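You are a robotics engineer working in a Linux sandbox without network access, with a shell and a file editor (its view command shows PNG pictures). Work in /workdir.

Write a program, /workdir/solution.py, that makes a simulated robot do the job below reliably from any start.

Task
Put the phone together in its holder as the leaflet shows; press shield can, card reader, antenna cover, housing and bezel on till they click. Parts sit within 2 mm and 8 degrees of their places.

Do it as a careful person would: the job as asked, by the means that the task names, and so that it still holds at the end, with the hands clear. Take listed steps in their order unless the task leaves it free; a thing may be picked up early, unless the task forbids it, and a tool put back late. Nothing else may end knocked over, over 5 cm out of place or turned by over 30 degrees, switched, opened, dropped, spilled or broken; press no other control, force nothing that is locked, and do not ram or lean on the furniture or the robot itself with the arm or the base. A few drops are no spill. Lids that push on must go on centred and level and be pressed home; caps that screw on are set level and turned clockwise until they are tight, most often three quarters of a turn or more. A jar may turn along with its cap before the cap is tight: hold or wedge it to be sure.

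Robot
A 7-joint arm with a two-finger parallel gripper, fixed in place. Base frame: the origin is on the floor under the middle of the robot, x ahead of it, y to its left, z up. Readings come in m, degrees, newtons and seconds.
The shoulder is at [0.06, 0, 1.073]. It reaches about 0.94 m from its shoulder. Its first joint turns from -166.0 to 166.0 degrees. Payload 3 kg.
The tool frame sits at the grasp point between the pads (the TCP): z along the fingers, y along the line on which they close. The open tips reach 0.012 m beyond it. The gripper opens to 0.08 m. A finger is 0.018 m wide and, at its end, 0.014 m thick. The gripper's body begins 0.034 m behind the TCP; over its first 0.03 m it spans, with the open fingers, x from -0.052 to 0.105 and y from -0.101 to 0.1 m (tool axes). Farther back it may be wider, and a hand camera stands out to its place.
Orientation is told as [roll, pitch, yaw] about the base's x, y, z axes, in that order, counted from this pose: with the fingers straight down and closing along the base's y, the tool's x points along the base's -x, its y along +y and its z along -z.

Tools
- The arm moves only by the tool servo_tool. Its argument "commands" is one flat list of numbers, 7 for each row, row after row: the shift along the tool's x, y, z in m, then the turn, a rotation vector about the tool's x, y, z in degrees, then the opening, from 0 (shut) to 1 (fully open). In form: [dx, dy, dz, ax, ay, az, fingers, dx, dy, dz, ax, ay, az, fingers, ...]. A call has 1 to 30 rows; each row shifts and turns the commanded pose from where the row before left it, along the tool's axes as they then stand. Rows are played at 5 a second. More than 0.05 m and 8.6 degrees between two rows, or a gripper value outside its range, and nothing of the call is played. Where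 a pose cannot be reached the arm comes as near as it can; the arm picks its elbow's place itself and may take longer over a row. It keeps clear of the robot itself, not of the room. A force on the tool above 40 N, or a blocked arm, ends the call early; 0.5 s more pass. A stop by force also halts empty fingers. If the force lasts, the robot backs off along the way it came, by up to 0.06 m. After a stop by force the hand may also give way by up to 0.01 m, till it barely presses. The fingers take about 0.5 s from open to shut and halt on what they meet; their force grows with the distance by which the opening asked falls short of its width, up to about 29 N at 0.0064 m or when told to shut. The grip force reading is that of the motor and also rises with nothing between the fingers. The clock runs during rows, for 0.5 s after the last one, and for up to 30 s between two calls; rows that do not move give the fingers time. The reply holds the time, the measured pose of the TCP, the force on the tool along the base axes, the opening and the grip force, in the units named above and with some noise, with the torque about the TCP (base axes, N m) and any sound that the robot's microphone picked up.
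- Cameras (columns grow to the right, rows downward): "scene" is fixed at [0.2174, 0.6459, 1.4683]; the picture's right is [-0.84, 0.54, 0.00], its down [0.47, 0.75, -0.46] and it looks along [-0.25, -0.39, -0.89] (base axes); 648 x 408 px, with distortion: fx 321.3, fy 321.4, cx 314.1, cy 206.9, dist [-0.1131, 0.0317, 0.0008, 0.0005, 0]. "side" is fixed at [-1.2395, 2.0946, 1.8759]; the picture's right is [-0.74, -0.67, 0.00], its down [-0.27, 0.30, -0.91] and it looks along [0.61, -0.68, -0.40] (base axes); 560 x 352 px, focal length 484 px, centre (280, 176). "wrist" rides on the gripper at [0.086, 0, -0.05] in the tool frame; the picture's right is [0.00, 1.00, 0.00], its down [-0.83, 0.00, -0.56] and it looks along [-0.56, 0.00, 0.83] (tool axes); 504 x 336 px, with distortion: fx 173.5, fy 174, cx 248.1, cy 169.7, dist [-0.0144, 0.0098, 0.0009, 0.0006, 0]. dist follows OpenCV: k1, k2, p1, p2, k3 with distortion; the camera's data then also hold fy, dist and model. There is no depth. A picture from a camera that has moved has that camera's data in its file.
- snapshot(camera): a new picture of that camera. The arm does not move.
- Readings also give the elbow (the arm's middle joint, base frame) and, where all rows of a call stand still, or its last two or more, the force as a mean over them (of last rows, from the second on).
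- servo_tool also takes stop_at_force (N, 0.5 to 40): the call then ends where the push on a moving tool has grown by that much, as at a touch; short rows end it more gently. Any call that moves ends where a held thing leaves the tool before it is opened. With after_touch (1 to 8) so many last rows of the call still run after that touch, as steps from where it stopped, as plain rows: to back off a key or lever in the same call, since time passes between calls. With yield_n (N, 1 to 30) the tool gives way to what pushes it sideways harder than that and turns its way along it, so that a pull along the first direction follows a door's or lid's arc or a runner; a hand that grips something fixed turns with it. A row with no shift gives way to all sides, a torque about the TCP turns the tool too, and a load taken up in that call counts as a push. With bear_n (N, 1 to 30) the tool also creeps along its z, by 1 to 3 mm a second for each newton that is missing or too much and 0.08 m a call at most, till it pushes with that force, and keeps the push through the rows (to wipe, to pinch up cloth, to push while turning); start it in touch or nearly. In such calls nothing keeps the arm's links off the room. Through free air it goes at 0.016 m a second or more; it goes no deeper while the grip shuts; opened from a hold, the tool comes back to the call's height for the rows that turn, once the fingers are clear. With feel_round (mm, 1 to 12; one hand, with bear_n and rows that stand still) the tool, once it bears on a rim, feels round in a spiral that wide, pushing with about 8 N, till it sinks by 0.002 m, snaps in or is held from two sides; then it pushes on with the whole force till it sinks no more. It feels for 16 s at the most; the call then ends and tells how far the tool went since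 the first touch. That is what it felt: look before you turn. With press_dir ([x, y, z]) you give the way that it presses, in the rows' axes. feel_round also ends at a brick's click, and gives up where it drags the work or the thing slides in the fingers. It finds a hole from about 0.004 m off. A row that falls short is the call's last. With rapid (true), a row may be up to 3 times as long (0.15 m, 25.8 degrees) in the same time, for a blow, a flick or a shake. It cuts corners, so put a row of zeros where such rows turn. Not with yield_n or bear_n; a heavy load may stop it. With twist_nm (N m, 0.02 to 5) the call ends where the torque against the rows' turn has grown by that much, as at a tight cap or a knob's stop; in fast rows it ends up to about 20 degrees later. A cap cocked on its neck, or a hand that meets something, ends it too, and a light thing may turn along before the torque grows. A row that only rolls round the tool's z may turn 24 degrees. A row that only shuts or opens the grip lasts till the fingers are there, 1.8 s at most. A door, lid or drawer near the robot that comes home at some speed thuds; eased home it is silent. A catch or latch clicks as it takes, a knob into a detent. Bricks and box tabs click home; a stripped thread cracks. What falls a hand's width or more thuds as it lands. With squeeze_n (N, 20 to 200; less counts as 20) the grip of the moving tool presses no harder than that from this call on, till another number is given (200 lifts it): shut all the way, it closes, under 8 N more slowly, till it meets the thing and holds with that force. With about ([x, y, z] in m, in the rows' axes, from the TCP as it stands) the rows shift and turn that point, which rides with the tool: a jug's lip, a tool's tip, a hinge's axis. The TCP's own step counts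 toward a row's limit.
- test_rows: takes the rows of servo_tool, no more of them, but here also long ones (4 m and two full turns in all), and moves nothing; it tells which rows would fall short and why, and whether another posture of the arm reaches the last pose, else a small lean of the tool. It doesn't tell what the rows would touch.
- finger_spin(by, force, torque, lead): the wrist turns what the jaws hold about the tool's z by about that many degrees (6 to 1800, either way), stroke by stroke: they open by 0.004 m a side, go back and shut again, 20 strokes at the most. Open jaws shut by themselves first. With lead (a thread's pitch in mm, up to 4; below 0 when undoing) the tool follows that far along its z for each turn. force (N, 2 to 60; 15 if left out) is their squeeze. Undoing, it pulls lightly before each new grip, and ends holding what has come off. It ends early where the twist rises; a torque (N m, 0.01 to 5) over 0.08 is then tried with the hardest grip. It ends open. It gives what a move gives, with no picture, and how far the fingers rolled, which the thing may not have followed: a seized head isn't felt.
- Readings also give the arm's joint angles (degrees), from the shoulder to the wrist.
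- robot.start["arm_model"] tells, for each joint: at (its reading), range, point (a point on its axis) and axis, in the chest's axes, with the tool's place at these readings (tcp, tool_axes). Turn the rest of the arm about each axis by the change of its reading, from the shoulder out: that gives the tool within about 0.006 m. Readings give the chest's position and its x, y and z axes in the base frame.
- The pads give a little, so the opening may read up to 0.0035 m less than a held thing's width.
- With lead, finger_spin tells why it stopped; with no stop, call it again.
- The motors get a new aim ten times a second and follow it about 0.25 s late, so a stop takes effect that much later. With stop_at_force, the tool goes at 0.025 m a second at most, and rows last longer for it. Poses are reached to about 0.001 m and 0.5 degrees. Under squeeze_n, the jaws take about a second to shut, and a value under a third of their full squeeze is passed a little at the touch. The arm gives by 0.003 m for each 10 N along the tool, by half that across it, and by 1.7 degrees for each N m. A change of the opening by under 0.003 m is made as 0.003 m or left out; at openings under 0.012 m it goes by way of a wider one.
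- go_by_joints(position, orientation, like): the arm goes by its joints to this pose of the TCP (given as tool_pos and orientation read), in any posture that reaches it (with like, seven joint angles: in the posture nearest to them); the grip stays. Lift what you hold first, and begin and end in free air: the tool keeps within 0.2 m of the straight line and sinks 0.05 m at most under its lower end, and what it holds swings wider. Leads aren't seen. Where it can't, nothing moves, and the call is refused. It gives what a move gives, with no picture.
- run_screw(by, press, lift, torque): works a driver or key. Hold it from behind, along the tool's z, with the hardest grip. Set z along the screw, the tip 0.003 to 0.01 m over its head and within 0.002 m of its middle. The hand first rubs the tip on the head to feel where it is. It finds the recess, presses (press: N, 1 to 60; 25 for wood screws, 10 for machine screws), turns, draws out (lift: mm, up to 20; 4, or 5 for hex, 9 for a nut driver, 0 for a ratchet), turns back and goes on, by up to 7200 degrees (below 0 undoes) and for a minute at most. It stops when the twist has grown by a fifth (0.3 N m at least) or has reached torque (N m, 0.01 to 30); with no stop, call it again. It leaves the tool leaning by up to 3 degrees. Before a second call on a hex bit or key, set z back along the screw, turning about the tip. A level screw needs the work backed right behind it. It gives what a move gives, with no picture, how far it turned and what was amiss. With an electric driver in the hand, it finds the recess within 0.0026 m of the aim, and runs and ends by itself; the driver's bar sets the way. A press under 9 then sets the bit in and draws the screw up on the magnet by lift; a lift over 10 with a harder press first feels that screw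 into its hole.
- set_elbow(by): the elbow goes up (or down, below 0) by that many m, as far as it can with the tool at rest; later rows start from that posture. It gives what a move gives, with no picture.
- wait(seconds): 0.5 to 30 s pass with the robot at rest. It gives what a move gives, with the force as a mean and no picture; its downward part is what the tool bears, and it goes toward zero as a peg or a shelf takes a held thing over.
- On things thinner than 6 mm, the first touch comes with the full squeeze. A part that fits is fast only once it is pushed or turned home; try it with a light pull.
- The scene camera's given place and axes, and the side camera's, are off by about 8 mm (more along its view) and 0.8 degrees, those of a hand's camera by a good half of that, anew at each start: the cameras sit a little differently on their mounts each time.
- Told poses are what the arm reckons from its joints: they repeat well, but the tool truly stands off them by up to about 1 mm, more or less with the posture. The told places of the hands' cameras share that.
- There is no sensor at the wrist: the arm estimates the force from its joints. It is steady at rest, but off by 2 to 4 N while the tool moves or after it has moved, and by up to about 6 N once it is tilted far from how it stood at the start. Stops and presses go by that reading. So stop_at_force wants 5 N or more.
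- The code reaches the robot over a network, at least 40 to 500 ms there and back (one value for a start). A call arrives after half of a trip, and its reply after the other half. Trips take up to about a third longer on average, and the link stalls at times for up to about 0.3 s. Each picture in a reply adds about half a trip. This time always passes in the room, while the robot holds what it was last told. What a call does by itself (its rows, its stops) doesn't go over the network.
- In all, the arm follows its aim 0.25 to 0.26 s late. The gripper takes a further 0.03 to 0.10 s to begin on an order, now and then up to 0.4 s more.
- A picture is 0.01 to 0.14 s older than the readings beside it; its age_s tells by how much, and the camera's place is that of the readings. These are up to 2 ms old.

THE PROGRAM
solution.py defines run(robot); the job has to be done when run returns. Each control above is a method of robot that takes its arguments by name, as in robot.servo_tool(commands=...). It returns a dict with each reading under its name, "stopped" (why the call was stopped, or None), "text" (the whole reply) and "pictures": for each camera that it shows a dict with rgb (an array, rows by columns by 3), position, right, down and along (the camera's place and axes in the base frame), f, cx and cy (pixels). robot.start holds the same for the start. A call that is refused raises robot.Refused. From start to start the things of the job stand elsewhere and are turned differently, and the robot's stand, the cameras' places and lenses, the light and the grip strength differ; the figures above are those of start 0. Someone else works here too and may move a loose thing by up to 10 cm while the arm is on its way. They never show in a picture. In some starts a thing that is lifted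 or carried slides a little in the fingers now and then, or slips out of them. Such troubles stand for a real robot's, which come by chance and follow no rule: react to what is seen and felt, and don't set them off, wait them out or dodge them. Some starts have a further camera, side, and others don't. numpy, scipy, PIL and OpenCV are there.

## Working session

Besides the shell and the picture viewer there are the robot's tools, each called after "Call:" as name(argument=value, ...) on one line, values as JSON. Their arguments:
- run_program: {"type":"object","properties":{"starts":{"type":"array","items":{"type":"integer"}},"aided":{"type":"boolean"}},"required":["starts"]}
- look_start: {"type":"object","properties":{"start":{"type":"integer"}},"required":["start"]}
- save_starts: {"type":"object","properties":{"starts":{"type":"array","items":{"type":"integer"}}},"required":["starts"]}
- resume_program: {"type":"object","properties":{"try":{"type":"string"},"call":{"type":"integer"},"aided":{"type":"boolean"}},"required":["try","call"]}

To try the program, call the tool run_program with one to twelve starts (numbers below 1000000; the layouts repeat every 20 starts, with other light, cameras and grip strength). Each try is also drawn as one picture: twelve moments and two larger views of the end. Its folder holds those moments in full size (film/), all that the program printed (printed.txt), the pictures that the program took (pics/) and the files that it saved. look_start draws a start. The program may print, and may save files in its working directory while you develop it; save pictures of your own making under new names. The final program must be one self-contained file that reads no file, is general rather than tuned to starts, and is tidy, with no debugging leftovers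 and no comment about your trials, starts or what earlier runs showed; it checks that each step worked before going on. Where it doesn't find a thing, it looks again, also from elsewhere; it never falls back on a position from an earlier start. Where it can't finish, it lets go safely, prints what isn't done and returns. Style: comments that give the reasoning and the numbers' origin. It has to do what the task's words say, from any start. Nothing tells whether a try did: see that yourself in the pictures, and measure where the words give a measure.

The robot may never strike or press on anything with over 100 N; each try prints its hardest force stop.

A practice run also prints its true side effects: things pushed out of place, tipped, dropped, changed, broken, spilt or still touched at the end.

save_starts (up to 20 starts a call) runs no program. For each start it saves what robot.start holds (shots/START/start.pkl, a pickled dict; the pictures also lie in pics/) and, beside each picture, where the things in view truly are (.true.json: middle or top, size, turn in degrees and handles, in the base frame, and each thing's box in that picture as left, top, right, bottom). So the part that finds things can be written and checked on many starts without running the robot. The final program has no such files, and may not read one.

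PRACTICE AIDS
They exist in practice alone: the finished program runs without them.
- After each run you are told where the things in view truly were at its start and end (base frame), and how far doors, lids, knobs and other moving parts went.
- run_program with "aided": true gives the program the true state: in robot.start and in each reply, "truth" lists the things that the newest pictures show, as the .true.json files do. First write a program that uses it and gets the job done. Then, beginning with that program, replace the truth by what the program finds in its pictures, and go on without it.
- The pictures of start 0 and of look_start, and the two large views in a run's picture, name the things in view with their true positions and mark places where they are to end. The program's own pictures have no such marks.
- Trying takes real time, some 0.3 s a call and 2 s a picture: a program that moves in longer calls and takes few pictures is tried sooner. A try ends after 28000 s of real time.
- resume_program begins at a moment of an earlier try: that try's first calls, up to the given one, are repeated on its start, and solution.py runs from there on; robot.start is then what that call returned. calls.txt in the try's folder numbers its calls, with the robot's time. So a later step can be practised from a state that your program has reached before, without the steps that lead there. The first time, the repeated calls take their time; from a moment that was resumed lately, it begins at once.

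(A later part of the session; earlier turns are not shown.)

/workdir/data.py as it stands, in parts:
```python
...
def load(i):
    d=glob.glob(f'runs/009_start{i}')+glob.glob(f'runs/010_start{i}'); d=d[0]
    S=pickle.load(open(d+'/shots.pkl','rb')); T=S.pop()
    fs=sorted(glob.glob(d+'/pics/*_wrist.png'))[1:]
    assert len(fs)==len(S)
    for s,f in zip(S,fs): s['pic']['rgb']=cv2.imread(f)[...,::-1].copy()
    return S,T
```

```bash
cd /workdir; cat src/core.py src/e2.py
```

```text
import itertools, pickle, time
import cv2
import numpy as np
from scipy.optimize import least_squares
from scipy.spatial.transform import Rotation as Rot
np.set_printoptions(suppress=True,linewidth=200,precision=2)
DOWN = np.diag([-1.0, 1.0, -1.0])
TIP=12.1; DECK=27.4
def spin(deg):
    c,s=np.cos(np.radians(deg)),np.sin(np.radians(deg)); return np.array([[c,-s,0],[s,c,0],[0,0,1.]])
def wrap(a,period=360): return (a+period/2)%period-period/2
UP=np.array([0,0,1.])
class Arm:
    def __init__(s,robot):
        s.robot=robot; s.heading=robot.start['orientation'][2]; s.read(robot.start); s.aim=s.axes; s.opening=80
    def read(s,r):
        s.reply=r; s.p=np.array(r['tool_pos'])*1000
        s.axes=Rot.from_euler('xyz',r['orientation'],degrees=True).as_matrix()@DOWN
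        s.yaw=s.heading+wrap(r['orientation'][2]-s.heading)
        s.width=r['grip_width']*1000; s.force=np.array(r['wrist_force']); return r
    def rows(s,shift,turn=(0,0,0),step=40):
        turn=np.array(turn,float); shift=np.array(shift,float)
        n=int(max(1,np.ceil(np.linalg.norm(shift)/step),np.ceil(np.linalg.norm(turn)/8)))
        out=[]
        for _ in range(n):
            out.append([*(s.aim.T@shift/n/1000),*(s.aim.T@turn/n),s.opening/80])
            s.aim=Rot.from_rotvec(turn/n,degrees=True).as_matrix()@s.aim
        return out
    def play(s,rows,rest=1,**kw):
        rows=rows+[[0]*6+[s.opening/80]]*rest
        for i in range(0,len(rows),30):
            r=s.read(s.robot.servo_tool(commands=[float(v) for row in rows[i:i+30] for v in row],**kw))
            if 'out of reach' in r['text']: print('SHORT',r['text']); s.aim=s.axes; s.heading=s.yaw; return 'short'
            if r['stopped']: break
        return r['stopped']
    def move(s,p,heading=None,opening=None,rest=1,step=40,**kw):
        if opening is not None: s.opening=opening
        turn=np.zeros(3)
        if heading is not None:
            turn=Rot.from_matrix(spin(s.heading)@DOWN@s.aim.T).as_rotvec(degrees=True)+UP*(heading-s.heading); s.heading=heading
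        st=s.play(s.rows(p-s.p,turn,step),rest,**kw)
        return st
    def error(s,p,heading):
        return p-s.p,Rot.from_matrix(spin(heading)@DOWN@s.axes.T).as_rotvec(degrees=True)
    def settle(s,p,heading,tol=0.12,tries=6,log=False):
        for k in range(tries):
            e,t=s.error(p,heading)
            if log: print('   settle',k,e,t)
            if k and np.hypot(*e[:2])<tol and np.abs(t).max()<0.16: break
            s.heading=heading
            s.play(s.rows(e+UP*4,t)+s.rows([0,0,0])+s.rows(-UP*4,step=1.4))
        return k
    def touch(s,depth,force=5,step=0.5):
        while depth>0:
            d=min(depth,29*step); depth-=d
            st=s.play(s.rows(-UP*d,step=step),rest=0,stop_at_force=force)
            if st: return st
    def grip(s,opening,**kw):
        s.opening=opening; return s.play([],rest=3,**kw)
    def picture(s): return s.robot.snapshot(camera='wrist')
CAM=np.array([[0,1,0],[-.829,0,-.5592],[-.5592,0,.829]])
class View:
    def __init__(s,pic,mount):
        s.pic=pic; s.rgb=pic['rgb'].astype(np.float32)
        sm=cv2.GaussianBlur(s.rgb,(0,0),0.6)
        s.gx=cv2.Scharr(sm,-1,1,0)/32; s.gy=cv2.Scharr(sm,-1,0,1)/32
        s.remount(mount)
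    def remount(s,m):
        R=CAM@s.pic['axes'].T
        s.pos=s.pic['tcp']+s.pic['axes']@([86,0,-50]+m[:3]); s.R=Rot.from_rotvec(m[3:6],degrees=True).as_matrix()@R
        return s
    def project(s,X):
        p=s.pic; c=(X-s.pos)@s.R.T
        z=np.maximum(c[...,2],1); x=c[...,0]/z; y=c[...,1]/z
        k1,k2,p1,p2,k3=p.get('dist',np.zeros(5)); r=x*x+y*y; g=1+k1*r+k2*r*r
        return np.stack([(x*g+2*p1*x*y+p2*(r+2*x*x))*p['f']+p['cx'],(y*g+p1*(r+2*y*y)+2*p2*x*y)*p.get('fy',p['f'])+p['cy']],-1)
    def dot(s,X,r):
        uv=s.project(X); k=s.pic['f']/((X-s.pos)@s.R[2]); n=int(r*k)+1; u,v=uv.astype(int)
        if min(u,v)<n or u>503-n or v>222: return None
        im=s.rgb[v-n:v+n+1,u-n:u+n+1]; y=(im[...,0]+im[...,1])/2-im[...,2]; y=y-np.median(y)
        g=cv2.GaussianBlur(y,(0,0),1); j,i=np.unravel_index(g.argmax(),g.shape)
        if g.max()<10: return None
        yy,xx=np.mgrid[:2*n+1,:2*n+1]
        w=np.clip(y-0.25*g.max(),0,None)*(np.hypot(xx-i,yy-j)<2*k+2)
        return np.array([u-n+(w*xx).sum()/w.sum(),v-n+(w*yy).sum()/w.sum()])
def samp(im,uv):
    q=uv.reshape(-1,uv.shape[-2]*uv.shape[-3],2).astype(np.float32)
    return cv2.remap(im,q,None,cv2.INTER_CUBIC).reshape(uv.shape[:-1]+(-1,))
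def edges(shapes,L=3.0):
    P=[];T=[]; k=(np.arange(4)+.5)/4
    for sh in shapes:
        kind,cx,cy,w,h,z=sh[:6]
        if kind=='o':
            n=8; a=2*np.pi*(np.arange(n)[:,None]+k)/n
            P+=list(np.stack([cx+w/2*np.cos(a),cy+w/2*np.sin(a),z+0*a],-1)); T+=list(np.stack([-np.sin(a),np.cos(a),0*a],-1))
        else:
            m=sh[6] if len(sh)>6 else 0.6
            for (tx,ty),ln,off in(((1,0),w,h),((0,1),h,w),((-1,0),w,h),((0,-1),h,w)):
                ln=ln-2*m
                if ln<2: continue
                n=max(1,round(ln/L)); u=((np.arange(n)[:,None]+k)/n-.5)*ln
                P+=list(np.stack([cx+tx*u+ty*off/2,cy+ty*u-tx*off/2,z+0*u],-1)); T+=list(np.broadcast_to([tx,ty,0],(n,4,3)))
    return np.array(P),np.array(T,float)
def place(P,poses):
    poses=np.atleast_2d(poses); a=np.radians(poses[:,3])[:,None,None]; c,s=np.cos(a),np.sin(a)
    return np.stack([c*P[...,0]-s*P[...,1],s*P[...,0]+c*P[...,1],P[...,2]+0*a],-1)+poses[:,None,None,:3]
def contrast(v,E,poses,ref):
    P,T=E; uv=v.project(place(P,poses)); t=v.project(place(P+T*.1,ref))-v.project(place(P,ref)); t/=np.linalg.norm(t,axis=-1,keepdims=True)
    g=samp(v.gx,uv)*t[...,1:]-samp(v.gy,uv)*t[...,:1]
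    return np.linalg.norm(g.mean(-2),axis=-1)
def score(vs,E,poses,ref): return sum(np.log1p(contrast(v,E,poses,ref)/4).mean(-1) for v in vs)/len(vs)
def fit(vs,E,pose,reach=2.5,turn=4):
    pose=np.array(pose,float); size=np.abs(E[0][...,:2]).max()
    step=np.array([.4,.4,0,min(2,np.degrees(.4/size))]); span=np.array([reach,reach,0,turn])
    for i in range(5):
        G=np.array(list(itertools.product(*[np.arange(-round(r/s),round(r/s)+1)*s if r else (0,) for r,s in zip(span,step)])))
        c=pose+G; sc=np.concatenate([score(vs,E,c[i:i+500],pose) for i in range(0,len(c),500)]); pose=c[sc.argmax()]; span=step; step=step*0.5
    return pose,sc.max()
DOTS=np.array([[x,y,0] for x in(-25.6,25.6) for y in (19,-37)])
M={'main camera':[('r',0,0,14,14,5.8),('o',0,0,10.4,0,8)],
'small camera':[('r',0,0,11,11,5.9),('o',0,0,8,0,8)],
'earpiece':[('r',0,0,16,10,6),('r',0,0,11.6,5.6,6)],
'loudspeaker':[('r',0,0,20,18,5.5),('r',0,0,15.3,12.3,5.5)],
'charging port':[('r',0,0,12,18,5),('r',0,-5,9,8,5),('r',0,5.2,7.2,3.2,5)],
'haptic motor':[('r',0,0,9,18,5.5),('r',0,0,5.2,12,5.5)],
'main board':[('r',0,0,50,22,3.6),('r',-10,0,23.4,15.6,6.2,1.5),('r',-13,0,11.8,11.8,6.2),('r',-2.6,0,5.8,8.8,6.2)],
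'pouch battery':[('r',0,0,48,52,7.5),('r',0,21.2,44.2,6,7.5),('r',0,-15.5,27,7.8,7.5)],
'shield can':[('r',0,0,27,19,4.2)],
'card reader':[('r',0,0,16,17,4),('r',0,0,11.4,12.4,4)],
'antenna cover':[('r',0,0,48,18,4),('r',-10.8,4.2,18.4,1.4,4),('r',10.8,-4.2,18.4,1.4,4),('r',-10.9,-4.2,14,1.4,4),('r',10.9,4.2,14,1.4,4)],
'back housing':[('r',0,0,60,130,14,10),('r',-8.5,52.5,29.5,14.3,14)],
'camera bezel':[('r',0,0,35,20,5.6,4),('o',-7.3,0,13,0,5.6),('o',-7.3,0,10.8,0,5.6),('o',7.7,0,9.6,0,5.6),('o',7.7,0,7.6,0,5.6)]}
# name: seat x, y, z over deck, size, grip axis, period, tip height
SEAT={'small camera':(-1.2,52.5,0,(11,11,8),1,90,2.7),'main camera':(-16.5,52.5,0,(14,14,8),1,90,2.7),'earpiece':(15.6,52.5,0,(16,10,6),1,180,2.7),
'loudspeaker':(-14,-48.5,0,(20,18,5.5),1,180,2.6),'charging port':(4.6,-48.5,0,(12,18,5),1,360,2.4),'haptic motor':(17.7,-48.5,0,(9,18,5.5),1,180,2.6),
'antenna cover':(0,-48.5,6,(48,18,4),1,180,1),'main board':(0,31.5,0,(50,22,6),0,360,1.2),'shield can':(-10,31.5,3.6,(27,19,4.4),0,180,1.2),
'card reader':(14.5,31.5,3.6,(16,17,4),1,180,1.2),'pouch battery':(0,-9,0,(48,52,7.5),0,360,3),'back housing':(0,0,0,(60,130,14),0,360,5),'camera bezel':(-8.5,52.5,12,(35,20,5.6),1,360,2)}
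class Job:
    def __init__(s,robot):
        s.a=Arm(robot); s.mount=np.zeros(6); s.T={}; s.truth(robot.start); s.shots=[]
    def truth(s,r):
        for t in r.get('truth') or []: s.T[t['name']]=t
    def pose_true(s,n):
        t=s.T[n]; return np.array([t['centre'][0]*1000,t['centre'][1]*1000,s.mat,t['yaw']])
    def snap(s,tag=''):
        r=s.a.picture(); s.truth(r); v=View(dict(r['pictures']['wrist'],tcp=s.a.p,axes=s.a.axes),s.mount)
        s.shots.append(dict(tag=tag,pic={k:x for k,x in v.pic.items() if k!='rgb'},p=s.a.p,axes=s.a.axes,mount=s.mount.copy(),width=s.a.width)); return v
    def at(s,x,y,z=0): return s.frame[:3]+spin(s.frame[3])@[x,y,z]
    def look(s,X,heading,h,back=86,tag=''):
        s.a.move(X+spin(heading)@[back,0,h-50],heading,rest=2); return s.snap(tag)
    def calibrate(s,views):
        x=np.r_[s.mount,s.frame[[0,1,3]]]
        pts=lambda x:DOTS@spin(x[8]).T+[x[6],x[7],s.frame[2]]
        for r in(9,4):
            obs=[(v,j,v.remount(x).dot(pts(x)[j],r)) for v in views for j in range(4)]; obs=[o for o in obs if o[2] is not None]
            res=lambda x:np.concatenate([v.remount(x).project(pts(x)[j])-uv for v,j,uv in obs])
            x=least_squares(res,x,loss='soft_l1',f_scale=0.3).x
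        s.mount=x[:6]; s.frame[[0,1,3]]=x[6:]; e=np.hypot(*res(x).reshape(-1,2).T)
        print('cal',len(obs),x,np.median(e).round(2),e.max().round(2))
    def setup(s):
        a=s.a; s.mat=747.
        if 'phone frame' not in s.T:
            c=np.mean([t['centre'] for n,t in s.T.items() if n!='phone leaflet'],0)*1000
            a.move(np.array([c[0]*.9,c[1]*.9,1000]),np.degrees(np.arctan2(c[1],c[0]))); s.snap()
        s.frame=s.pose_true('phone frame')+[0,0,DECK,0]; h0=s.h0=s.frame[3]+90
        s.look(s.at(0,-120),h0,250)
        V=[]
        for dh in(0,-90,0,90,170):
            V.append(s.look(s.at(0,0),h0+dh,88,0)); V.append(s.look(s.at(0,-10),h0+dh,88,66))
        s.calibrate(V)
        a.move(s.at(0,-9,40),h0,0); a.move(s.at(0,-9,TIP+6)); print(a.touch(12)); s.frame[2]=a.p[2]-TIP; print('deck',s.frame[2],a.force); s.mat=s.frame[2]-DECK
        a.move(s.at(0,-9,40))
        s.calibrate(V)
    def local_frame(s,v):
        P=DOTS@spin(s.frame[3]).T+s.frame[:3]; obs=[(j,v.dot(P[j],3.5)) for j in range(4)]; obs=[o for o in obs if o[1] is not None]
        res=lambda x:np.concatenate([v.project(spin(x[2])@DOTS[j]+[x[0],x[1],s.frame[2]])-uv for j,uv in obs]+[[(x[2]-s.frame[3])*3]])
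        x=least_squares(res,s.frame[[0,1,3]],loss='soft_l1',f_scale=0.3).x
        print('  local frame',len(obs),spin(-s.frame[3])@(np.r_[x[:2]-s.frame[:2],0]),round(x[2]-s.frame[3],2),res(x))
        return np.array([x[0],x[1],s.frame[2],x[2]])
    def pick(s,n):
        a=s.a; sx,sy,sz,size,ax,per,tip=SEAT[n]; pose=s.pose_true(n); E=edges(M[n])
        az=np.degrees(np.arctan2(pose[1],pose[0]))
        opts=[]
        for k in range(-8,9):
            for rel in((90,-90) if ax else(0,180)):
                h=pose[3]+90+rel+k*per
                if -100<h-az<180: opts.append((abs(h-s.h0-30)+(60 if rel in(-90,180) else 0),h,rel))
        _,h,rel=min(opts)
        a.move(np.r_[a.p[:2],s.mat+70])
        v=s.look(pose[:3],h,112,tag='far '+n); v=s.look(s.pose_true(n)[:3],h,112,tag='close '+n)
        p0=s.pose_true(n); pose,sc=fit([v],E,p0,2,2); print(n,'fit',pose-p0,round(sc,2),'heading',h-s.h0,rel)
        h+=wrap(pose[3]+90+rel-h,per)
        a.move(np.r_[pose[:2],s.mat+70],h,size[ax]+8)
        a.move(pose[:3]+UP*(TIP+size[2]+3)); a.move(pose[:3]+UP*(TIP+4),step=5)
        st=a.touch(8); print('  mat',round(a.p[2]-TIP-s.mat,2),bool(st),a.force,a.error(pose[:3],h)); z=a.p[2]
        a.move(np.r_[pose[:2],z+tip+4]); a.move(np.r_[pose[:2],z+tip],step=2.5)
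        a.grip(0,squeeze_n=20); s.tip=a.p[2]-z
        s.off=spin(-a.yaw)@(np.r_[pose[:2]-a.p[:2],0])
        print('  grip',a.width,a.reply['finger_force'],'tip',round(s.tip,2),'off',s.off,a.force)
        s.snap('held '+n)
        a.move(a.p+UP*10,step=4,rest=0); a.move(np.r_[a.p[:2],s.mat+75]); s.snap('lifted '+n); print('  lifted',a.width,s.T[n])
        return rel
    def put(s,n,rel,dev=(0,0)):
        a=s.a; sx,sy,sz,size,ax,per,tip=SEAT[n]; h=s.h0+rel
        v=s.look(s.at(0,-10),h,88,66,tag='frame '+n); f=s.local_frame(v)
        h=f[3]+90+rel; p=f[:3]+spin(f[3])@[sx+dev[0],sy+dev[1],sz+TIP+s.tip]-spin(h)@[s.off[0],0,0]
        a.move(np.r_[p[:2],a.p[2]],h); a.move(p+UP*8); k=a.settle(p+UP*5,h); s.snap('hover '+n)
        st=a.touch(10); print('  put',dev,k,'err',spin(-f[3])@(a.p-p),bool(st),a.force,a.width,a.reply['text'][-200:] if 'lick' in a.reply['text'] else '')
        s.snap('down '+n)
        return p,h
    def release(s,n):
        a=s.a; a.grip(a.width+6); a.move(a.p+UP*12,step=4,rest=0); a.move(np.r_[a.p[:2],s.mat+75]); s.snap('after '+n); t=s.T[n]
        print('  truth',spin(-s.T['phone frame']['yaw'])@(np.array(t['centre'])-s.T['phone frame']['centre'])*1000,wrap(t['yaw']-s.T['phone frame']['yaw']),t['tilt'],t['foot_top_z'])
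    def save(s): pickle.dump((s.shots,s.frame,s.mount,s.T),open('shots.pkl','wb'))
def run(robot):
    J=Job(robot); J.setup(); a=J.a
    a.settle0=a.settle; a.settle=lambda p,h,log=False:a.settle0(p,h,tries=1)
    R=spin(J.frame[3])
    for n in SEAT:
        rel=J.pick(n); w=a.width
        if w<2: continue
        if n=='camera bezel':
            h=J.h0+rel; p=J.at(*SEAT[n][:2],SEAT[n][2]+TIP+J.tip); a.move(np.r_[p[:2],a.p[2]],h); a.move(p+UP*8); a.move(p+UP*6); a.touch(12); print('  put',R.T@(a.p-p))
        else: p,h=J.put(n,rel)
        click=n in('antenna cover','shield can','card reader','back housing','camera bezel')
        for k in range(3):
            if a.p[2]-p[2]<0.6 and not click: break
            a.move(a.p+UP*4,step=2.5); a.move(p+UP*(a.p[2]-p[2]),step=2.5); e0=R.T@(a.p-p); a.touch(10,10)
            print('   again',e0[:2],R.T@(a.p-p),a.force,a.width,[l for l in a.reply['text'].split('\n') if 'sound' in l or 'lick' in l])
        J.release(n)
        if click:
            q=J.at(*SEAT[n][:2],SEAT[n][2]+SEAT[n][3][2]+TIP); a.move(q+UP*20,opening=0); a.move(q+UP*8)
            for F in(5,10,15,20,25,30,35):
                a.touch(25,F,1); t=a.reply['text']
                print('   press',F,round(a.p[2]-TIP-J.frame[2],2),a.force,t[t.index('chest axes'):].split('\n')[1:],[k for k in a.reply if 'sound' in k])
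                a.move(a.p+UP*3)
                if 'lick' in t: break
            a.move(np.r_[a.p[:2],J.mat+75]); J.snap('pressed '+n); print('   ',J.T[n])
    J.save()
```

```bash
cd /workdir; cat lay.py; cat data.py; cat t3.py; cat t1.py; ls runs v | head -150 | tr '\n' ' '
```

```text
from data import *
from sheet import *
ims=[]
for i in range(20):
    S,T=load(i); f=T['phone frame']; c=np.array(f['centre'][:2]); a=np.radians(f['yaw']); R=np.array([[np.cos(a),np.sin(a)],[-np.sin(a),np.cos(a)]])
    im=np.full((380,560,3),255,np.uint8)
    def box(p,w,h,yaw,col,fill=False):
        q=cv2.boxPoints(((0,0),(w*1000,h*1000),yaw))+p*1000; q=np.c_[280+q[:,0],230-q[:,1]]
        (cv2.fillPoly(im,[np.int32(q*16)],col,16,4) if fill else cv2.polylines(im,[np.int32(q*16)],True,col,1,16,4))
    box(np.zeros(2),.46,.24,0,(255,0,0)); box(np.zeros(2),.096,.19,0,(90,90,90),True)
    for n,t in T.items():
        if n in('work tray','phone frame'): continue
        p=R@(np.array(t['centre'][:2])-c); y=t['yaw']-f['yaw']
        box(p,*t['size'][:2],y,(0,0,200),n!='phone leaflet')
        if n=='phone leaflet': continue
        ax=0 if n in('main board','pouch battery','shield can','back housing') else 1
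        d=np.array([np.cos(np.radians(y+90*ax)),np.sin(np.radians(y+90*ax))])
        for s in(-1,1): box(p+s*d*(t['size'][ax]/2+.009),.014,.018,y+90*ax,(0,150,0))
    ims.append(im)
    print(i,len(T),[s['rep']['joint angles'] for s in S if s['tag']=='cal'][2::4])
sheet(ims,4,'v/a.png',0.88)
import pickle,glob,cv2,numpy as np
def load(i):
    d=glob.glob(f'runs/009_start{i}')+glob.glob(f'runs/010_start{i}'); d=d[0]
    S=pickle.load(open(d+'/shots.pkl','rb')); T=S.pop()
    fs=sorted(glob.glob(d+'/pics/*_wrist.png'))[1:]
    assert len(fs)==len(S)
    for s,f in zip(S,fs): s['pic']['rgb']=cv2.imread(f)[...,::-1].copy()
    return S,T
import time,pickle,sys
exec(open('src/a_head.py').read()+open('src/b_vision.py').read()+open('src/b_survey.py').read())
from data import load
np.set_printoptions(suppress=True,linewidth=200,precision=2)
CAL=pickle.load(open('cal20b.pkl','rb')); out={}
for n in eval(sys.argv[1]):
    S,T=load(n); m,fr=CAL[n]; t0=time.time()
    V=[HandView(s['pic'],s['p']*1000,s['R'],m) for s in S if s['tag']=='survey']
    sv=Survey(V,fr)
    for p in PARTS:
        t=T[p.name]; true=np.array([t['centre'][0]*1000,t['centre'][1]*1000,fr[2],t['yaw']])
        c=[sv.judge(p,q) for q in sv.peaks(p,5)]
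        out[n,p.name]=(true,c,p.period)
    print(n,time.time()-t0,flush=True)
pickle.dump(out,open(f'sv{sys.argv[2]}.pkl','wb'))
import time,pickle,sys
exec(open('src/a_head.py').read()+open('src/b_vision.py').read())
from data import load
np.set_printoptions(suppress=True,linewidth=200,precision=1)
out={}
for n in range(20):
    S,T=load(n); st=pickle.load(open(f'shots/{n}/start.pkl','rb')); t0=time.time()
    f=T['phone frame']; true=np.r_[np.array(f['centre'][:2])*1000,747,f['yaw']]
    V=[View(p) for k,p in st['pictures'].items() if k!='side']
    def d(p): e=p-true; e[3]=wrap(e[3],180); return e
    pose,b=find_mat(V); s1=(d(pose),round(b,2)); t1=time.time()
    hv=lambda s,m=np.zeros(6):HandView(s['pic'],s['p']*1000,s['R'],m)
    O=[hv(s) for s in S if s['tag']=='over']
    pose,b=find_mat(O+V[:1]); s2=(d(pose),round(b,2))
    pose[3]=true[3]+d(pose)[3]
    E=outline(HOLDER,20)
    sc=lambda poses:edge_score(O[0],E,poses)
    t2=time.time(); pose,b=climb(sc,pose,(18,18,20,6),(3,3,5,1)); s3=(d(pose),round(b,2)); t3=time.time()
    C=[hv(s) for s in S if s['tag']=='cal']
    m,fr,g=calibrate(C,np.zeros(6),pose); fr[2]=747.2
    m,fr,g2=calibrate(C,m,fr)
    O[0].remount(m); O[0].last_row=330
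    L,lb=find_leaflet(O,fr); l=T['phone leaflet']; lt=np.r_[(np.array(l['centre'])*1000-spin(l['yaw'])[:,1]*96.5)[:2],740,l['yaw']]
    print(n,*s1,*s2,*s3,g,g2,m[:3],d(fr),'leaf',local(L[:3],lt)[:2],round(L[3]-lt[3],1),round(lb,2),np.array([t1-t0,t3-t2]))
    out[n]=(m,fr)
pickle.dump(out,open('cal20b.pkl','wb'))
runs: 002_start1 003_start2 004_start2 005_start2 006_start5 007_start5 008_start5 009_start0 009_start1 009_start10 009_start2 009_start3 009_start4 009_start6 009_start7 009_start8 009_start9 010_start11 010_start12 010_start13 010_start14 010_start15 010_start16 010_start17 010_start18 010_start19 010_start5 011_start11 012_start10 013_start12 014_start15 015_start15 016_start8  v: a.png b.png c.png 
```

View /workdir/start0/pics/000_scene.png

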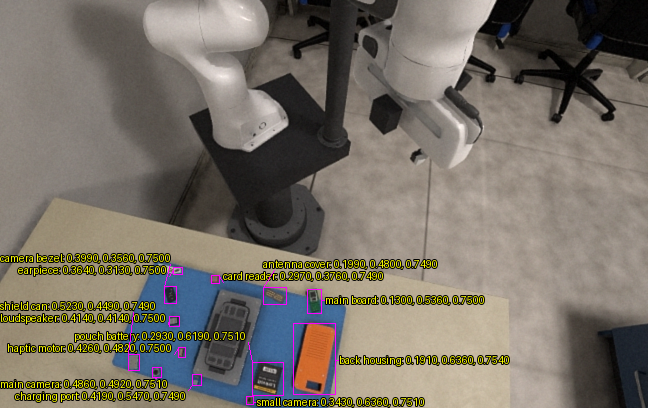

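```bash
cd /workdir; python lay.py >/dev/null; python - <<'E'
from data import *
S,T=load(9)
for n,t in T.items(): print(n,t)
print([ (s['tag']) for s in S])
E
cat sheet.py; tail -30 runs/016_start8/calls.txt | cut -c1-200; ls runs/016_start8
```

```text
main camera {'name': 'main camera', 'centre': [0.395, 0.665, 0.751], 'size': [0.014, 0.014, 0.008], 'yaw': 86.0, 'tilt': 0, 'foot_top_z': [0.747, 0.755]}
small camera {'name': 'small camera', 'centre': [0.46, 0.569, 0.751], 'size': [0.011, 0.011, 0.008], 'yaw': 61.0, 'tilt': 0, 'foot_top_z': [0.747, 0.755]}
loudspeaker {'name': 'loudspeaker', 'centre': [0.388, 0.433, 0.75], 'size': [0.02, 0.018, 0.006], 'yaw': -135.0, 'tilt': 0, 'foot_top_z': [0.747, 0.752]}
charging port {'name': 'charging port', 'centre': [0.447, 0.505, 0.749], 'size': [0.012, 0.018, 0.005], 'yaw': -34.0, 'tilt': 0, 'foot_top_z': [0.747, 0.752]}
haptic motor {'name': 'haptic motor', 'centre': [0.354, 0.597, 0.75], 'size': [0.009, 0.018, 0.006], 'yaw': 74.0, 'tilt': 0, 'foot_top_z': [0.747, 0.752]}
main board {'name': 'main board', 'centre': [0.199, 0.544, 0.75], 'size': [0.05, 0.022, 0.006], 'yaw': -72.0, 'tilt': 0, 'foot_top_z': [0.747, 0.753]}
pouch battery {'name': 'pouch battery', 'centre': [0.234, 0.779, 0.751], 'size': [0.048, 0.052, 0.008], 'yaw': -119.0, 'tilt': 0, 'foot_top_z': [0.747, 0.754]}
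shield can {'name': 'shield can', 'centre': [0.41, 0.624, 0.749], 'size': [0.027, 0.019, 0.004], 'yaw': -168.0, 'tilt': 0, 'foot_top_z': [0.747, 0.751]}
card reader {'name': 'card reader', 'centre': [0.289, 0.729, 0.749], 'size': [0.016, 0.017, 0.004], 'yaw': 153.0, 'tilt': 0, 'foot_top_z': [0.747, 0.751]}
antenna cover {'name': 'antenna cover', 'centre': [0.151, 0.593, 0.749], 'size': [0.048, 0.018, 0.004], 'yaw': -12.0, 'tilt': 0, 'foot_top_z': [0.747, 0.751]}
back housing {'name': 'back housing', 'centre': [0.127, 0.706, 0.754], 'size': [0.06, 0.13, 0.014], 'yaw': -47.0, 'tilt': 0, 'foot_top_z': [0.747, 0.761]}
camera bezel {'name': 'camera bezel', 'centre': [0.33, 0.403, 0.75], 'size': [0.035, 0.02, 0.006], 'yaw': 12.0, 'tilt': 0, 'foot_top_z': [0.747, 0.753]}
phone frame {'name': 'phone frame', 'centre': [0.286, 0.612, 0.774], 'size': [0.06, 0.13, 0.018], 'yaw': -45.0, 'tilt': 0, 'foot_top_z': [0.765, 0.782]}
work tray {'name': 'work tray', 'centre': [0.286, 0.612, 0.756], 'size': [0.46, 0.24, 0.032], 'yaw': -45.0, 'tilt': 0, 'foot_top_z': [0.74, 0.772]}
phone leaflet {'name': 'phone leaflet', 'centre': [0.502, 0.759, 0.873], 'size': [0.42, 0.193, 0.265], 'yaw': -48.0, 'tilt': 0, 'foot_top_z': [0.74, 1.005]}
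earpiece {'name': 'earpiece', 'centre': [0.368, 0.703, 0.749], 'size': [0.016, 0.01, 0.006], 'yaw': -165.0, 'tilt': 54, 'foot_top_z': [0.74, 0.758]}
['first', 'over', 'cal', 'cal', 'cal', 'cal', 'survey', 'survey', 'survey', 'survey', 'cal', 'cal', 'cal', 'survey', 'survey', 'survey', 'survey', 'cal', 'cal', 'cal', 'close back housing', 'close pouch battery', 'close antenna cover', 'close card reader', 'close main board', 'close earpiece', 'close main camera', 'close haptic motor', 'close shield can', 'close small camera', 'close camera bezel', 'close charging port', 'close loudspeaker']
import cv2, numpy as np, sys
def sheet(files, cols, out, scale=1.0, labels=None):
    ims=[cv2.imread(f) if isinstance(f,str) else f for f in files]
    ims=[cv2.resize(i,None,fx=scale,fy=scale,interpolation=cv2.INTER_CUBIC if scale>1 else cv2.INTER_AREA) for i in ims]
    h=max(i.shape[0] for i in ims); w=max(i.shape[1] for i in ims)
    rows=(len(ims)+cols-1)//cols
    S=np.zeros((rows*h,cols*w,3),np.uint8)
    for k,i in enumerate(ims):
        i=i.copy()
        cv2.putText(i,str(labels[k] if labels else k),(3,14),0,0.5,(0,255,255),1)
        S[k//cols*h:k//cols*h+i.shape[0],k%cols*w:k%cols*w+i.shape[1]]=i
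    cv2.imwrite(out,S)
519 790.1 s servo_tool
520 794.2 s servo_tool
521 795.5 s servo_tool
522 796.7 s servo_tool
523 801.1 s servo_tool
524 802.4 s servo_tool
525 803.5 s servo_tool
526 808.4 s servo_tool
527 809.9 s servo_tool
528 811.2 s servo_tool
529 812.4 s servo_tool
530 812.6 s snapshot
531 813.8 s servo_tool
532 814.9 s servo_tool
533 818.2 s servo_tool
534 819.2 s servo_tool
535 821.6 s servo_tool
536 822.7 s servo_tool
537 825.7 s servo_tool
538 826.8 s servo_tool
539 830.4 s servo_tool
540 831.5 s servo_tool
541 835.5 s servo_tool
542 836.6 s servo_tool
543 841.1 s servo_tool
544 842.1 s servo_tool
545 847.0 s servo_tool
546 848.1 s servo_tool
547 849.2 s servo_tool
548 849.4 s snapshot
calls.txt
film
film.png
pics
printed.txt
shots.pkl
solution.py
```

View /workdir/v/a.png

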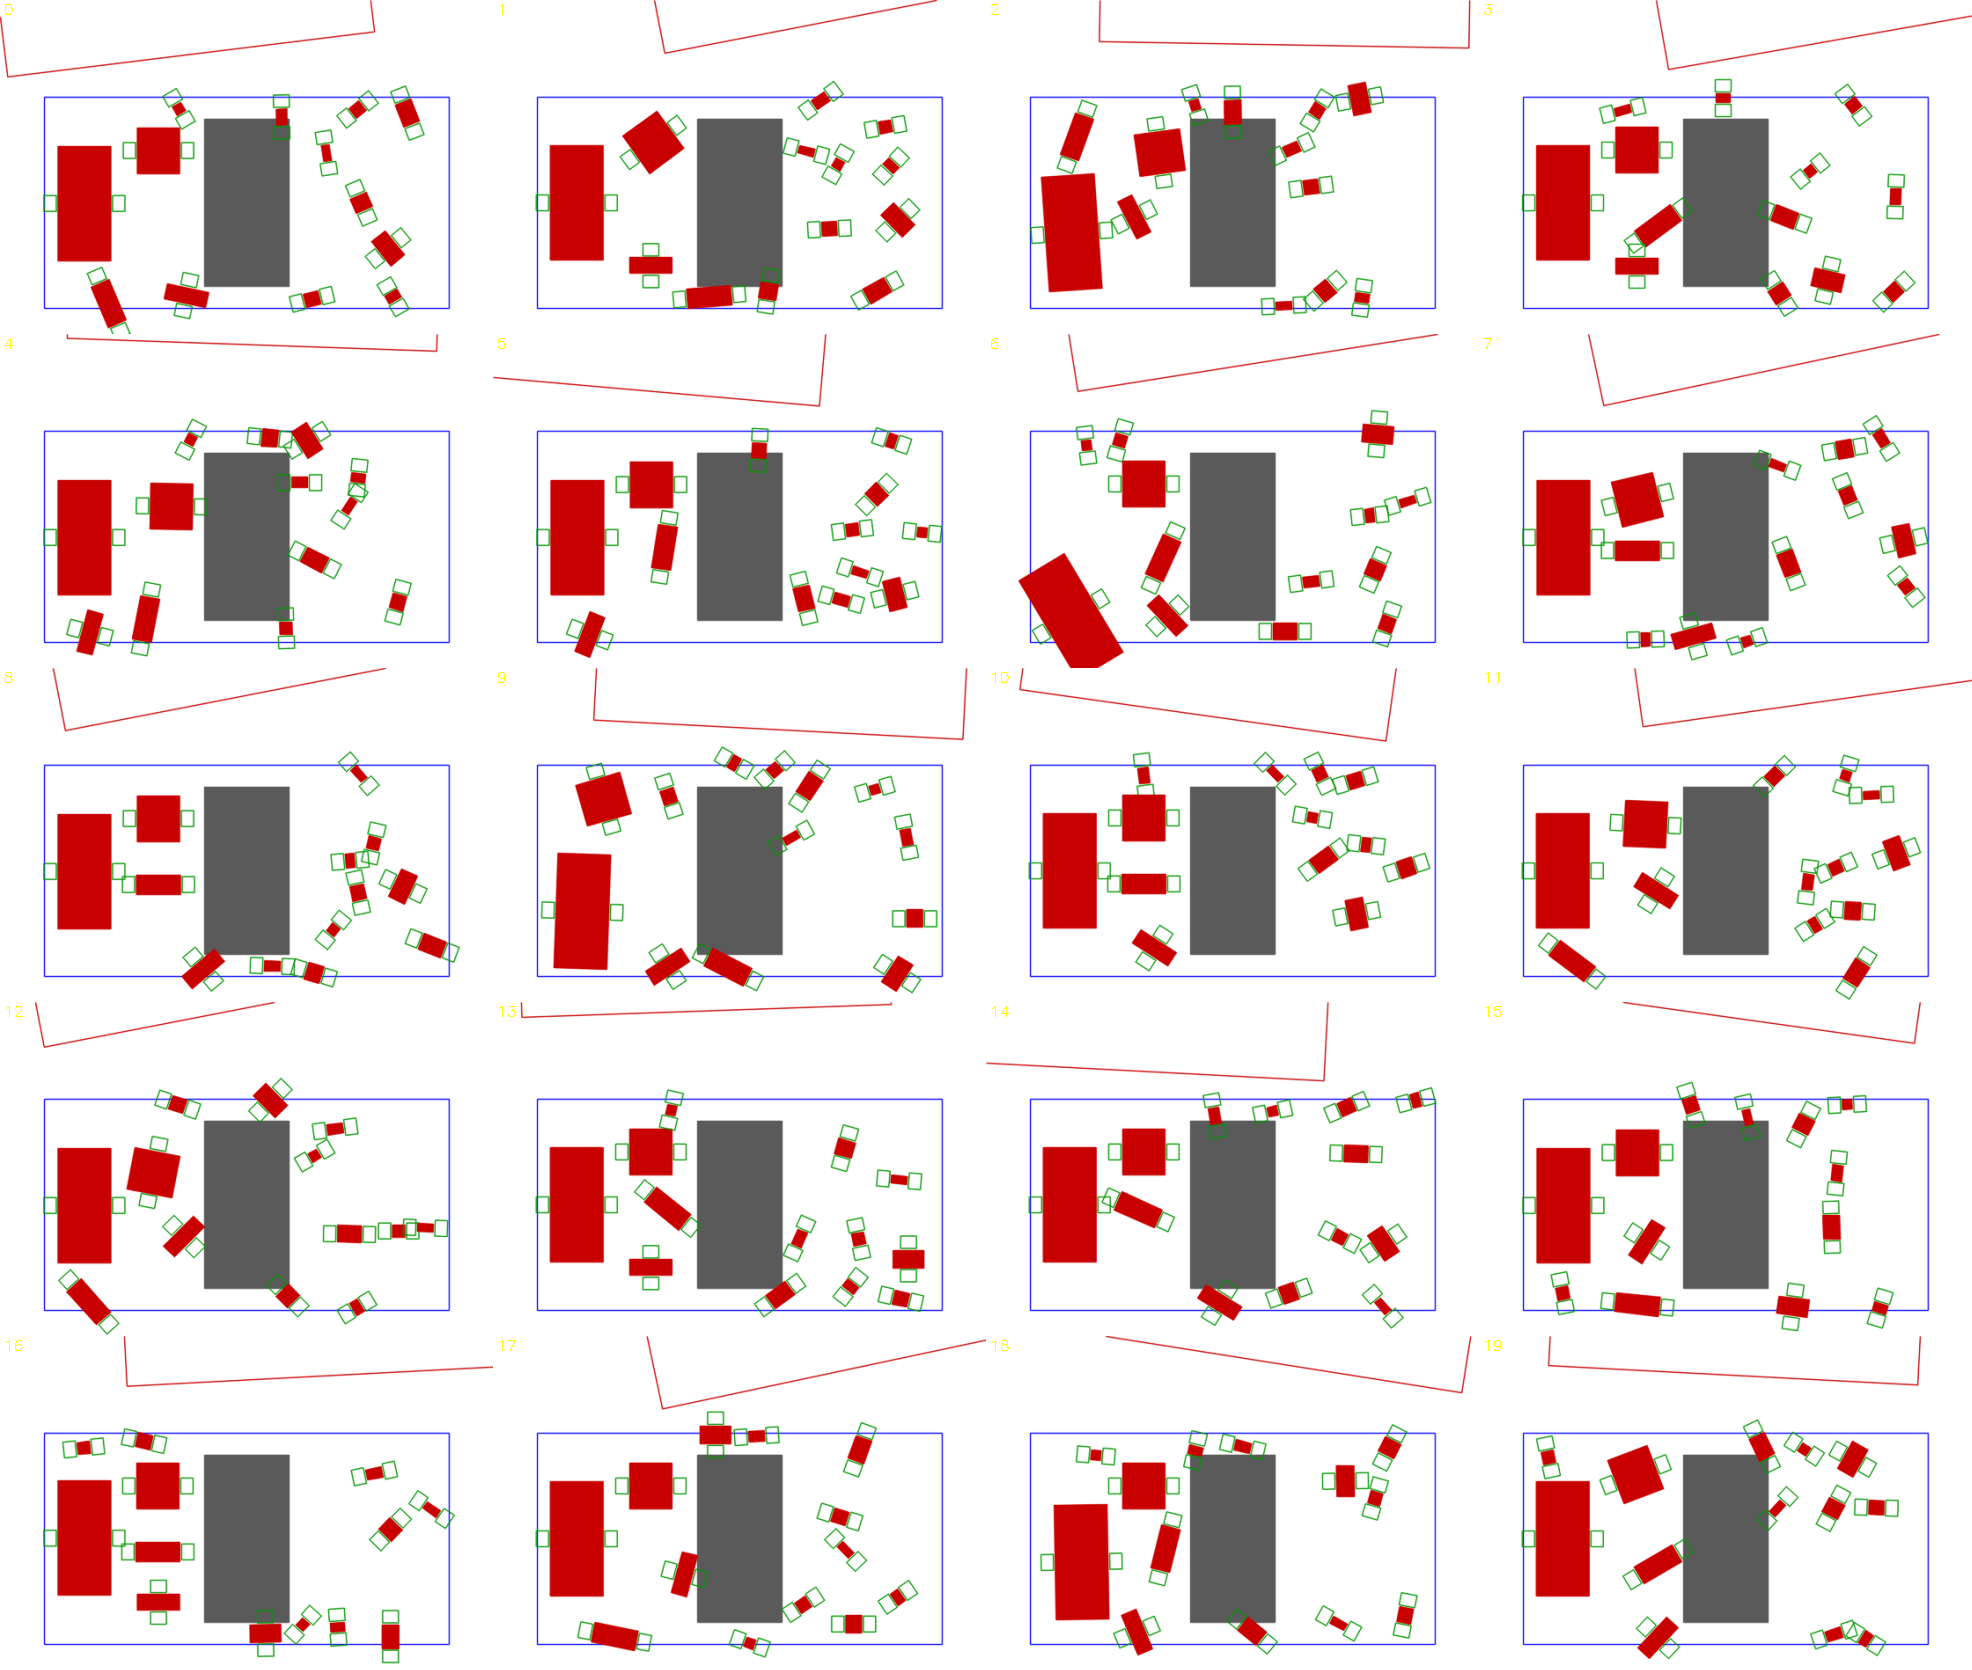

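```bash
cd /workdir; python - <<'E'
from data import *
import json,glob
for i in range(20):
    S,T=load(i)
    T0={}
    for f in glob.glob(f'shots/{i}/pics/*.true.json'):
        d=json.load(open(f)); d=d if isinstance(d,list) else d.get('things',d)
        for t in d: T0[t['name']]=t
    print(i,'end',[(n,t['tilt'],t['foot_top_z']) for n,t in T.items() if t['tilt']>0 and n!='phone leaflet'],'| start',len(T0),[(n,t.get('tilt')) for n,t in T0.items() if t.get('tilt',0)>0],'| moved',[(n,round(np.hypot(*(np.array(t['centre'][:2])-T[n]['centre'][:2]))*1000)) for n,t in T0.items() if n in T and np.hypot(*(np.array(t['centre'][:2])-T[n]['centre'][:2]))>0.003])
E
cat runs/016_start8/printed.txt | cut -c1-170 | tail -50
```

```text
0 end [] | start 13 [] | moved []
1 end [] | start 13 [] | moved []
2 end [] | start 16 [] | moved []
3 end [] | start 16 [] | moved []
4 end [] | start 14 [] | moved []
5 end [] | start 15 [] | moved []
6 end [] | start 13 [] | moved []
7 end [] | start 13 [] | moved [('main camera', 64)]
8 end [] | start 15 [] | moved []
9 end [('earpiece', 54, [0.74, 0.758])] | start 12 [] | moved []
10 end [] | start 13 [] | moved []
11 end [] | start 13 [] | moved []
12 end [] | start 16 [] | moved []
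13 end [] | start 10 [] | moved []
14 end [] | start 13 [] | moved []
15 end [] | start 13 [] | moved []
16 end [] | start 16 [] | moved []
17 end [] | start 15 [] | moved []
18 end [] | start 13 [] | moved []
19 end [] | start 16 [] | moved []
   press 10 8.0 [0.7 0.3 2.7] ['heard: snap', 'stops so far: 3, the hardest at 40 N', "stopped in row 10: the force on the tool changed by as much as was asked; the comma
   press 15 8.2 [-0.1  0.1  3.9] ['stops so far: 3, the hardest at 40 N', "stopped in row 13: the force on the tool changed by as much as was asked; the commanded pose no
   press 20 8.2 [ 0.  -0.1  3.3] ['stops so far: 3, the hardest at 40 N', "stopped in row 13: the force on the tool changed by as much as was asked; the commanded pose no
   press 25 8.4 [-0.9  0.8  3.6] ['stops so far: 3, the hardest at 40 N', "stopped in row 17: the force on the tool changed by as much as was asked; the commanded pose no
   press 30 8.0 [-1.  -2.   5.2] ['stops so far: 4, the hardest at 40 N', 'stopped in row 15: the force on the tool passed its limit at 40 N (the readings are from after 
   press 35 8.2 [-0.8 -1.5  3.9] ['stops so far: 5, the hardest at 40 N', 'stopped in row 16: the force on the tool passed its limit at 40 N (the readings are from after 
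    {'name': 'card reader', 'centre': [0.496, 0.519, 0.78], 'size': [0.016, 0.017, 0.004], 'yaw': -43.0, 'tilt': 0, 'foot_top_z': [0.778, 0.783]}
pouch battery fit [ 0.5  -0.82  0.    0.06] 1.6 heading 0.0 0
  mat 0.5 True [-0.3  1.4  1.8] (array([ -0.5 ,   0.08, -12.6 ]), array([-0.5 ,  0.92, -0.04]))
  grip 47.1 19.2 tip 2.9 off [ 0.26 -0.3   0.  ] [1.7 2.  1.6]
  lifted 47.1 {'name': 'pouch battery', 'centre': [0.433, 0.619, 0.81], 'size': [0.048, 0.052, 0.008], 'yaw': -45.0, 'tilt': 0, 'foot_top_z': [0.806, 0.814]}
  local frame 4 [-0.2   0.35  0.  ] 0.06 [ 0.01  0.26  0.26  0.06 -0.07  0.4  -0.18 -0.22  0.17]
  put (0, 0) 0 err [-0.22  0.3   0.8 ] True [ 1.4 -0.6  1.2] 47.1 
   again [-0.22  0.15] [-0.29  0.23  0.4 ] [ 0.   0.2 -0.4] 47.1 []
  truth [-0.   -8.49  4.  ] 0.0 0 [0.774, 0.781]
back housing fit [ 0.6  -0.5   0.    0.15] 1.68 heading 0.0 0
  mat 0.5 True [ 0.  -1.2  0.3] (array([ -1. ,  -0.4, -12.6]), array([-0.71,  0.84, -0.44]))
  grip 59.6 19.4 tip 5.4 off [-0.28  0.28  0.  ] [1.7 0.4 0.5]
  lifted 59.6 {'name': 'back housing', 'centre': [0.331, 0.636, 0.811], 'size': [0.06, 0.13, 0.014], 'yaw': -45.0, 'tilt': 0, 'foot_top_z': [0.804, 0.818]}
  local frame 2 [-0.3   0.54  0.  ] 0.03 [ 0.01  0.1  -0.01 -0.09  0.1 ]
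  put (0, 0) 0 err [ 0.18  0.6  -0.4 ] True [0.3 0.4 1. ] 59.6 
   again [0.25 0.53] [ 0.18  0.6  -0.4 ] [-0.8 -2.2  2.3] 59.6 []
   again [-0.18 -0.46] [-0.25  0.46 -0.4 ] [-0.8  0.1  2.5] 59.6 []
   again [-0.18 -0.04] [-0.04  0.53 -0.6 ] [0.3 0.1 2.3] 59.6 []
  truth [0. 0. 6.] 0.0 0 [0.773, 0.787]
   press 5 13.1 [ 0.  -0.4  2.6] ['stops so far: 5, the hardest at 40 N', "stopped in row 12: the force on the tool changed by as much as was asked; the commanded pose no
   press 10 12.9 [ 1.2 -0.4  2.1] ['stops so far: 5, the hardest at 40 N', "stopped in row 8: the force on the tool changed by as much as was asked; the commanded pose no
   press 15 13.3 [1.5 0.2 2.7] ['stops so far: 5, the hardest at 40 N', "stopped in row 11: the force on the tool changed by as much as was asked; the commanded pose now 
   press 20 13.1 [0.  0.5 5.6] ['stops so far: 5, the hardest at 40 N', "stopped in row 15: the force on the tool changed by as much as was asked; the commanded pose now 
   press 25 11.7 [-1.4 -2.5  5. ] ['heard: snap', 'stops so far: 5, the hardest at 40 N', "stopped in row 16: the force on the tool changed by as much as was asked; the c
   press 30 11.6 [-1.7 -1.7  6.3] ['stops so far: 5, the hardest at 40 N', "stopped in row 17: the force on the tool changed by as much as was asked; the commanded pose n
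   press 35 11.7 [ 0.  -1.5  6.3] ['stops so far: 5, the hardest at 40 N', "stopped in row 20: the force on the tool changed by as much as was asked; the commanded pose n
    {'name': 'back housing', 'centre': [0.463, 0.506, 0.779], 'size': [0.06, 0.13, 0.014], 'yaw': -45.0, 'tilt': 0, 'foot_top_z': [0.772, 0.786]}
camera bezel fit [ 0.1  -0.42  0.   -0.25] 1.92 heading -25.0 90
  mat 0.5 True [1.  0.7 1. ] (array([ -0.2 ,   0.88, -12.6 ]), array([-0.53,  0.87, -0.35]))
  grip 19.099999999999998 18.6 tip 2.5 off [-0.04 -0.12  0.  ] [0.7 0.2 1. ]
  lifted 19.099999999999998 {'name': 'camera bezel', 'centre': [0.575, 0.367, 0.811], 'size': [0.035, 0.02, 0.006], 'yaw': -160.0, 'tilt': 1, 'foot_top_z': [0.808, 0.814]
  put [ 0.31  0.68 -0.5 ]
   again [-0.04  0.47] [-0.04  0.33 -0.7 ] [ 0.1 -0.7  1.4] 19.099999999999998 []
   again [0.24 0.05] [-0.4   0.54 -0.6 ] [-1.   0.3  2.9] 19.099999999999998 []
   again [-0.04 -0.1 ] [-0.47  0.61 -0.7 ] [-1.5  1.   3.3] 19.099999999999998 []
  truth [-7.78 53.03 14.  ] 0.0 0 [0.786, 0.791]
   press 5 17.2 [1.  0.2 1.4] ['stops so far: 5, the hardest at 40 N', "stopped in row 13: the force on the tool changed by as much as was asked; the commanded pose now l
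   press 10 17.4 [-0.1  0.5  2.3] ['stops so far: 5, the hardest at 40 N', "stopped in row 8: the force on the tool changed by as much as was asked; the commanded pose no
   press 15 17.1 [-0.5 -0.2  2. ] ['stops so far: 5, the hardest at 40 N', "stopped in row 11: the force on the tool changed by as much as was asked; the commanded pose n
   press 20 17.0 [-0.2  0.   3.4] ['stops so far: 5, the hardest at 40 N', "stopped in row 15: the force on the tool changed by as much as was asked; the commanded pose n
   press 25 16.8 [-0.8 -0.8  5.2] ['stops so far: 5, the hardest at 40 N', "stopped in row 16: the force on the tool changed by as much as was asked; the commanded pose n
   press 30 16.0 [ 2.6 -0.2  3. ] ['heard: snap', 'stops so far: 5, the hardest at 40 N', "stopped in row 19: the force on the tool changed by as much as was asked; the c
   press 35 15.8 [ 0.3 -2.5  4.7] ['stops so far: 5, the hardest at 40 N', "stopped in row 21: the force on the tool changed by as much as was asked; the commanded pose n
    {'name': 'camera bezel', 'centre': [0.495, 0.549, 0.787], 'size': [0.035, 0.02, 0.006], 'yaw': -44.0, 'tilt': 0, 'foot_top_z': [0.784, 0.79]}
```

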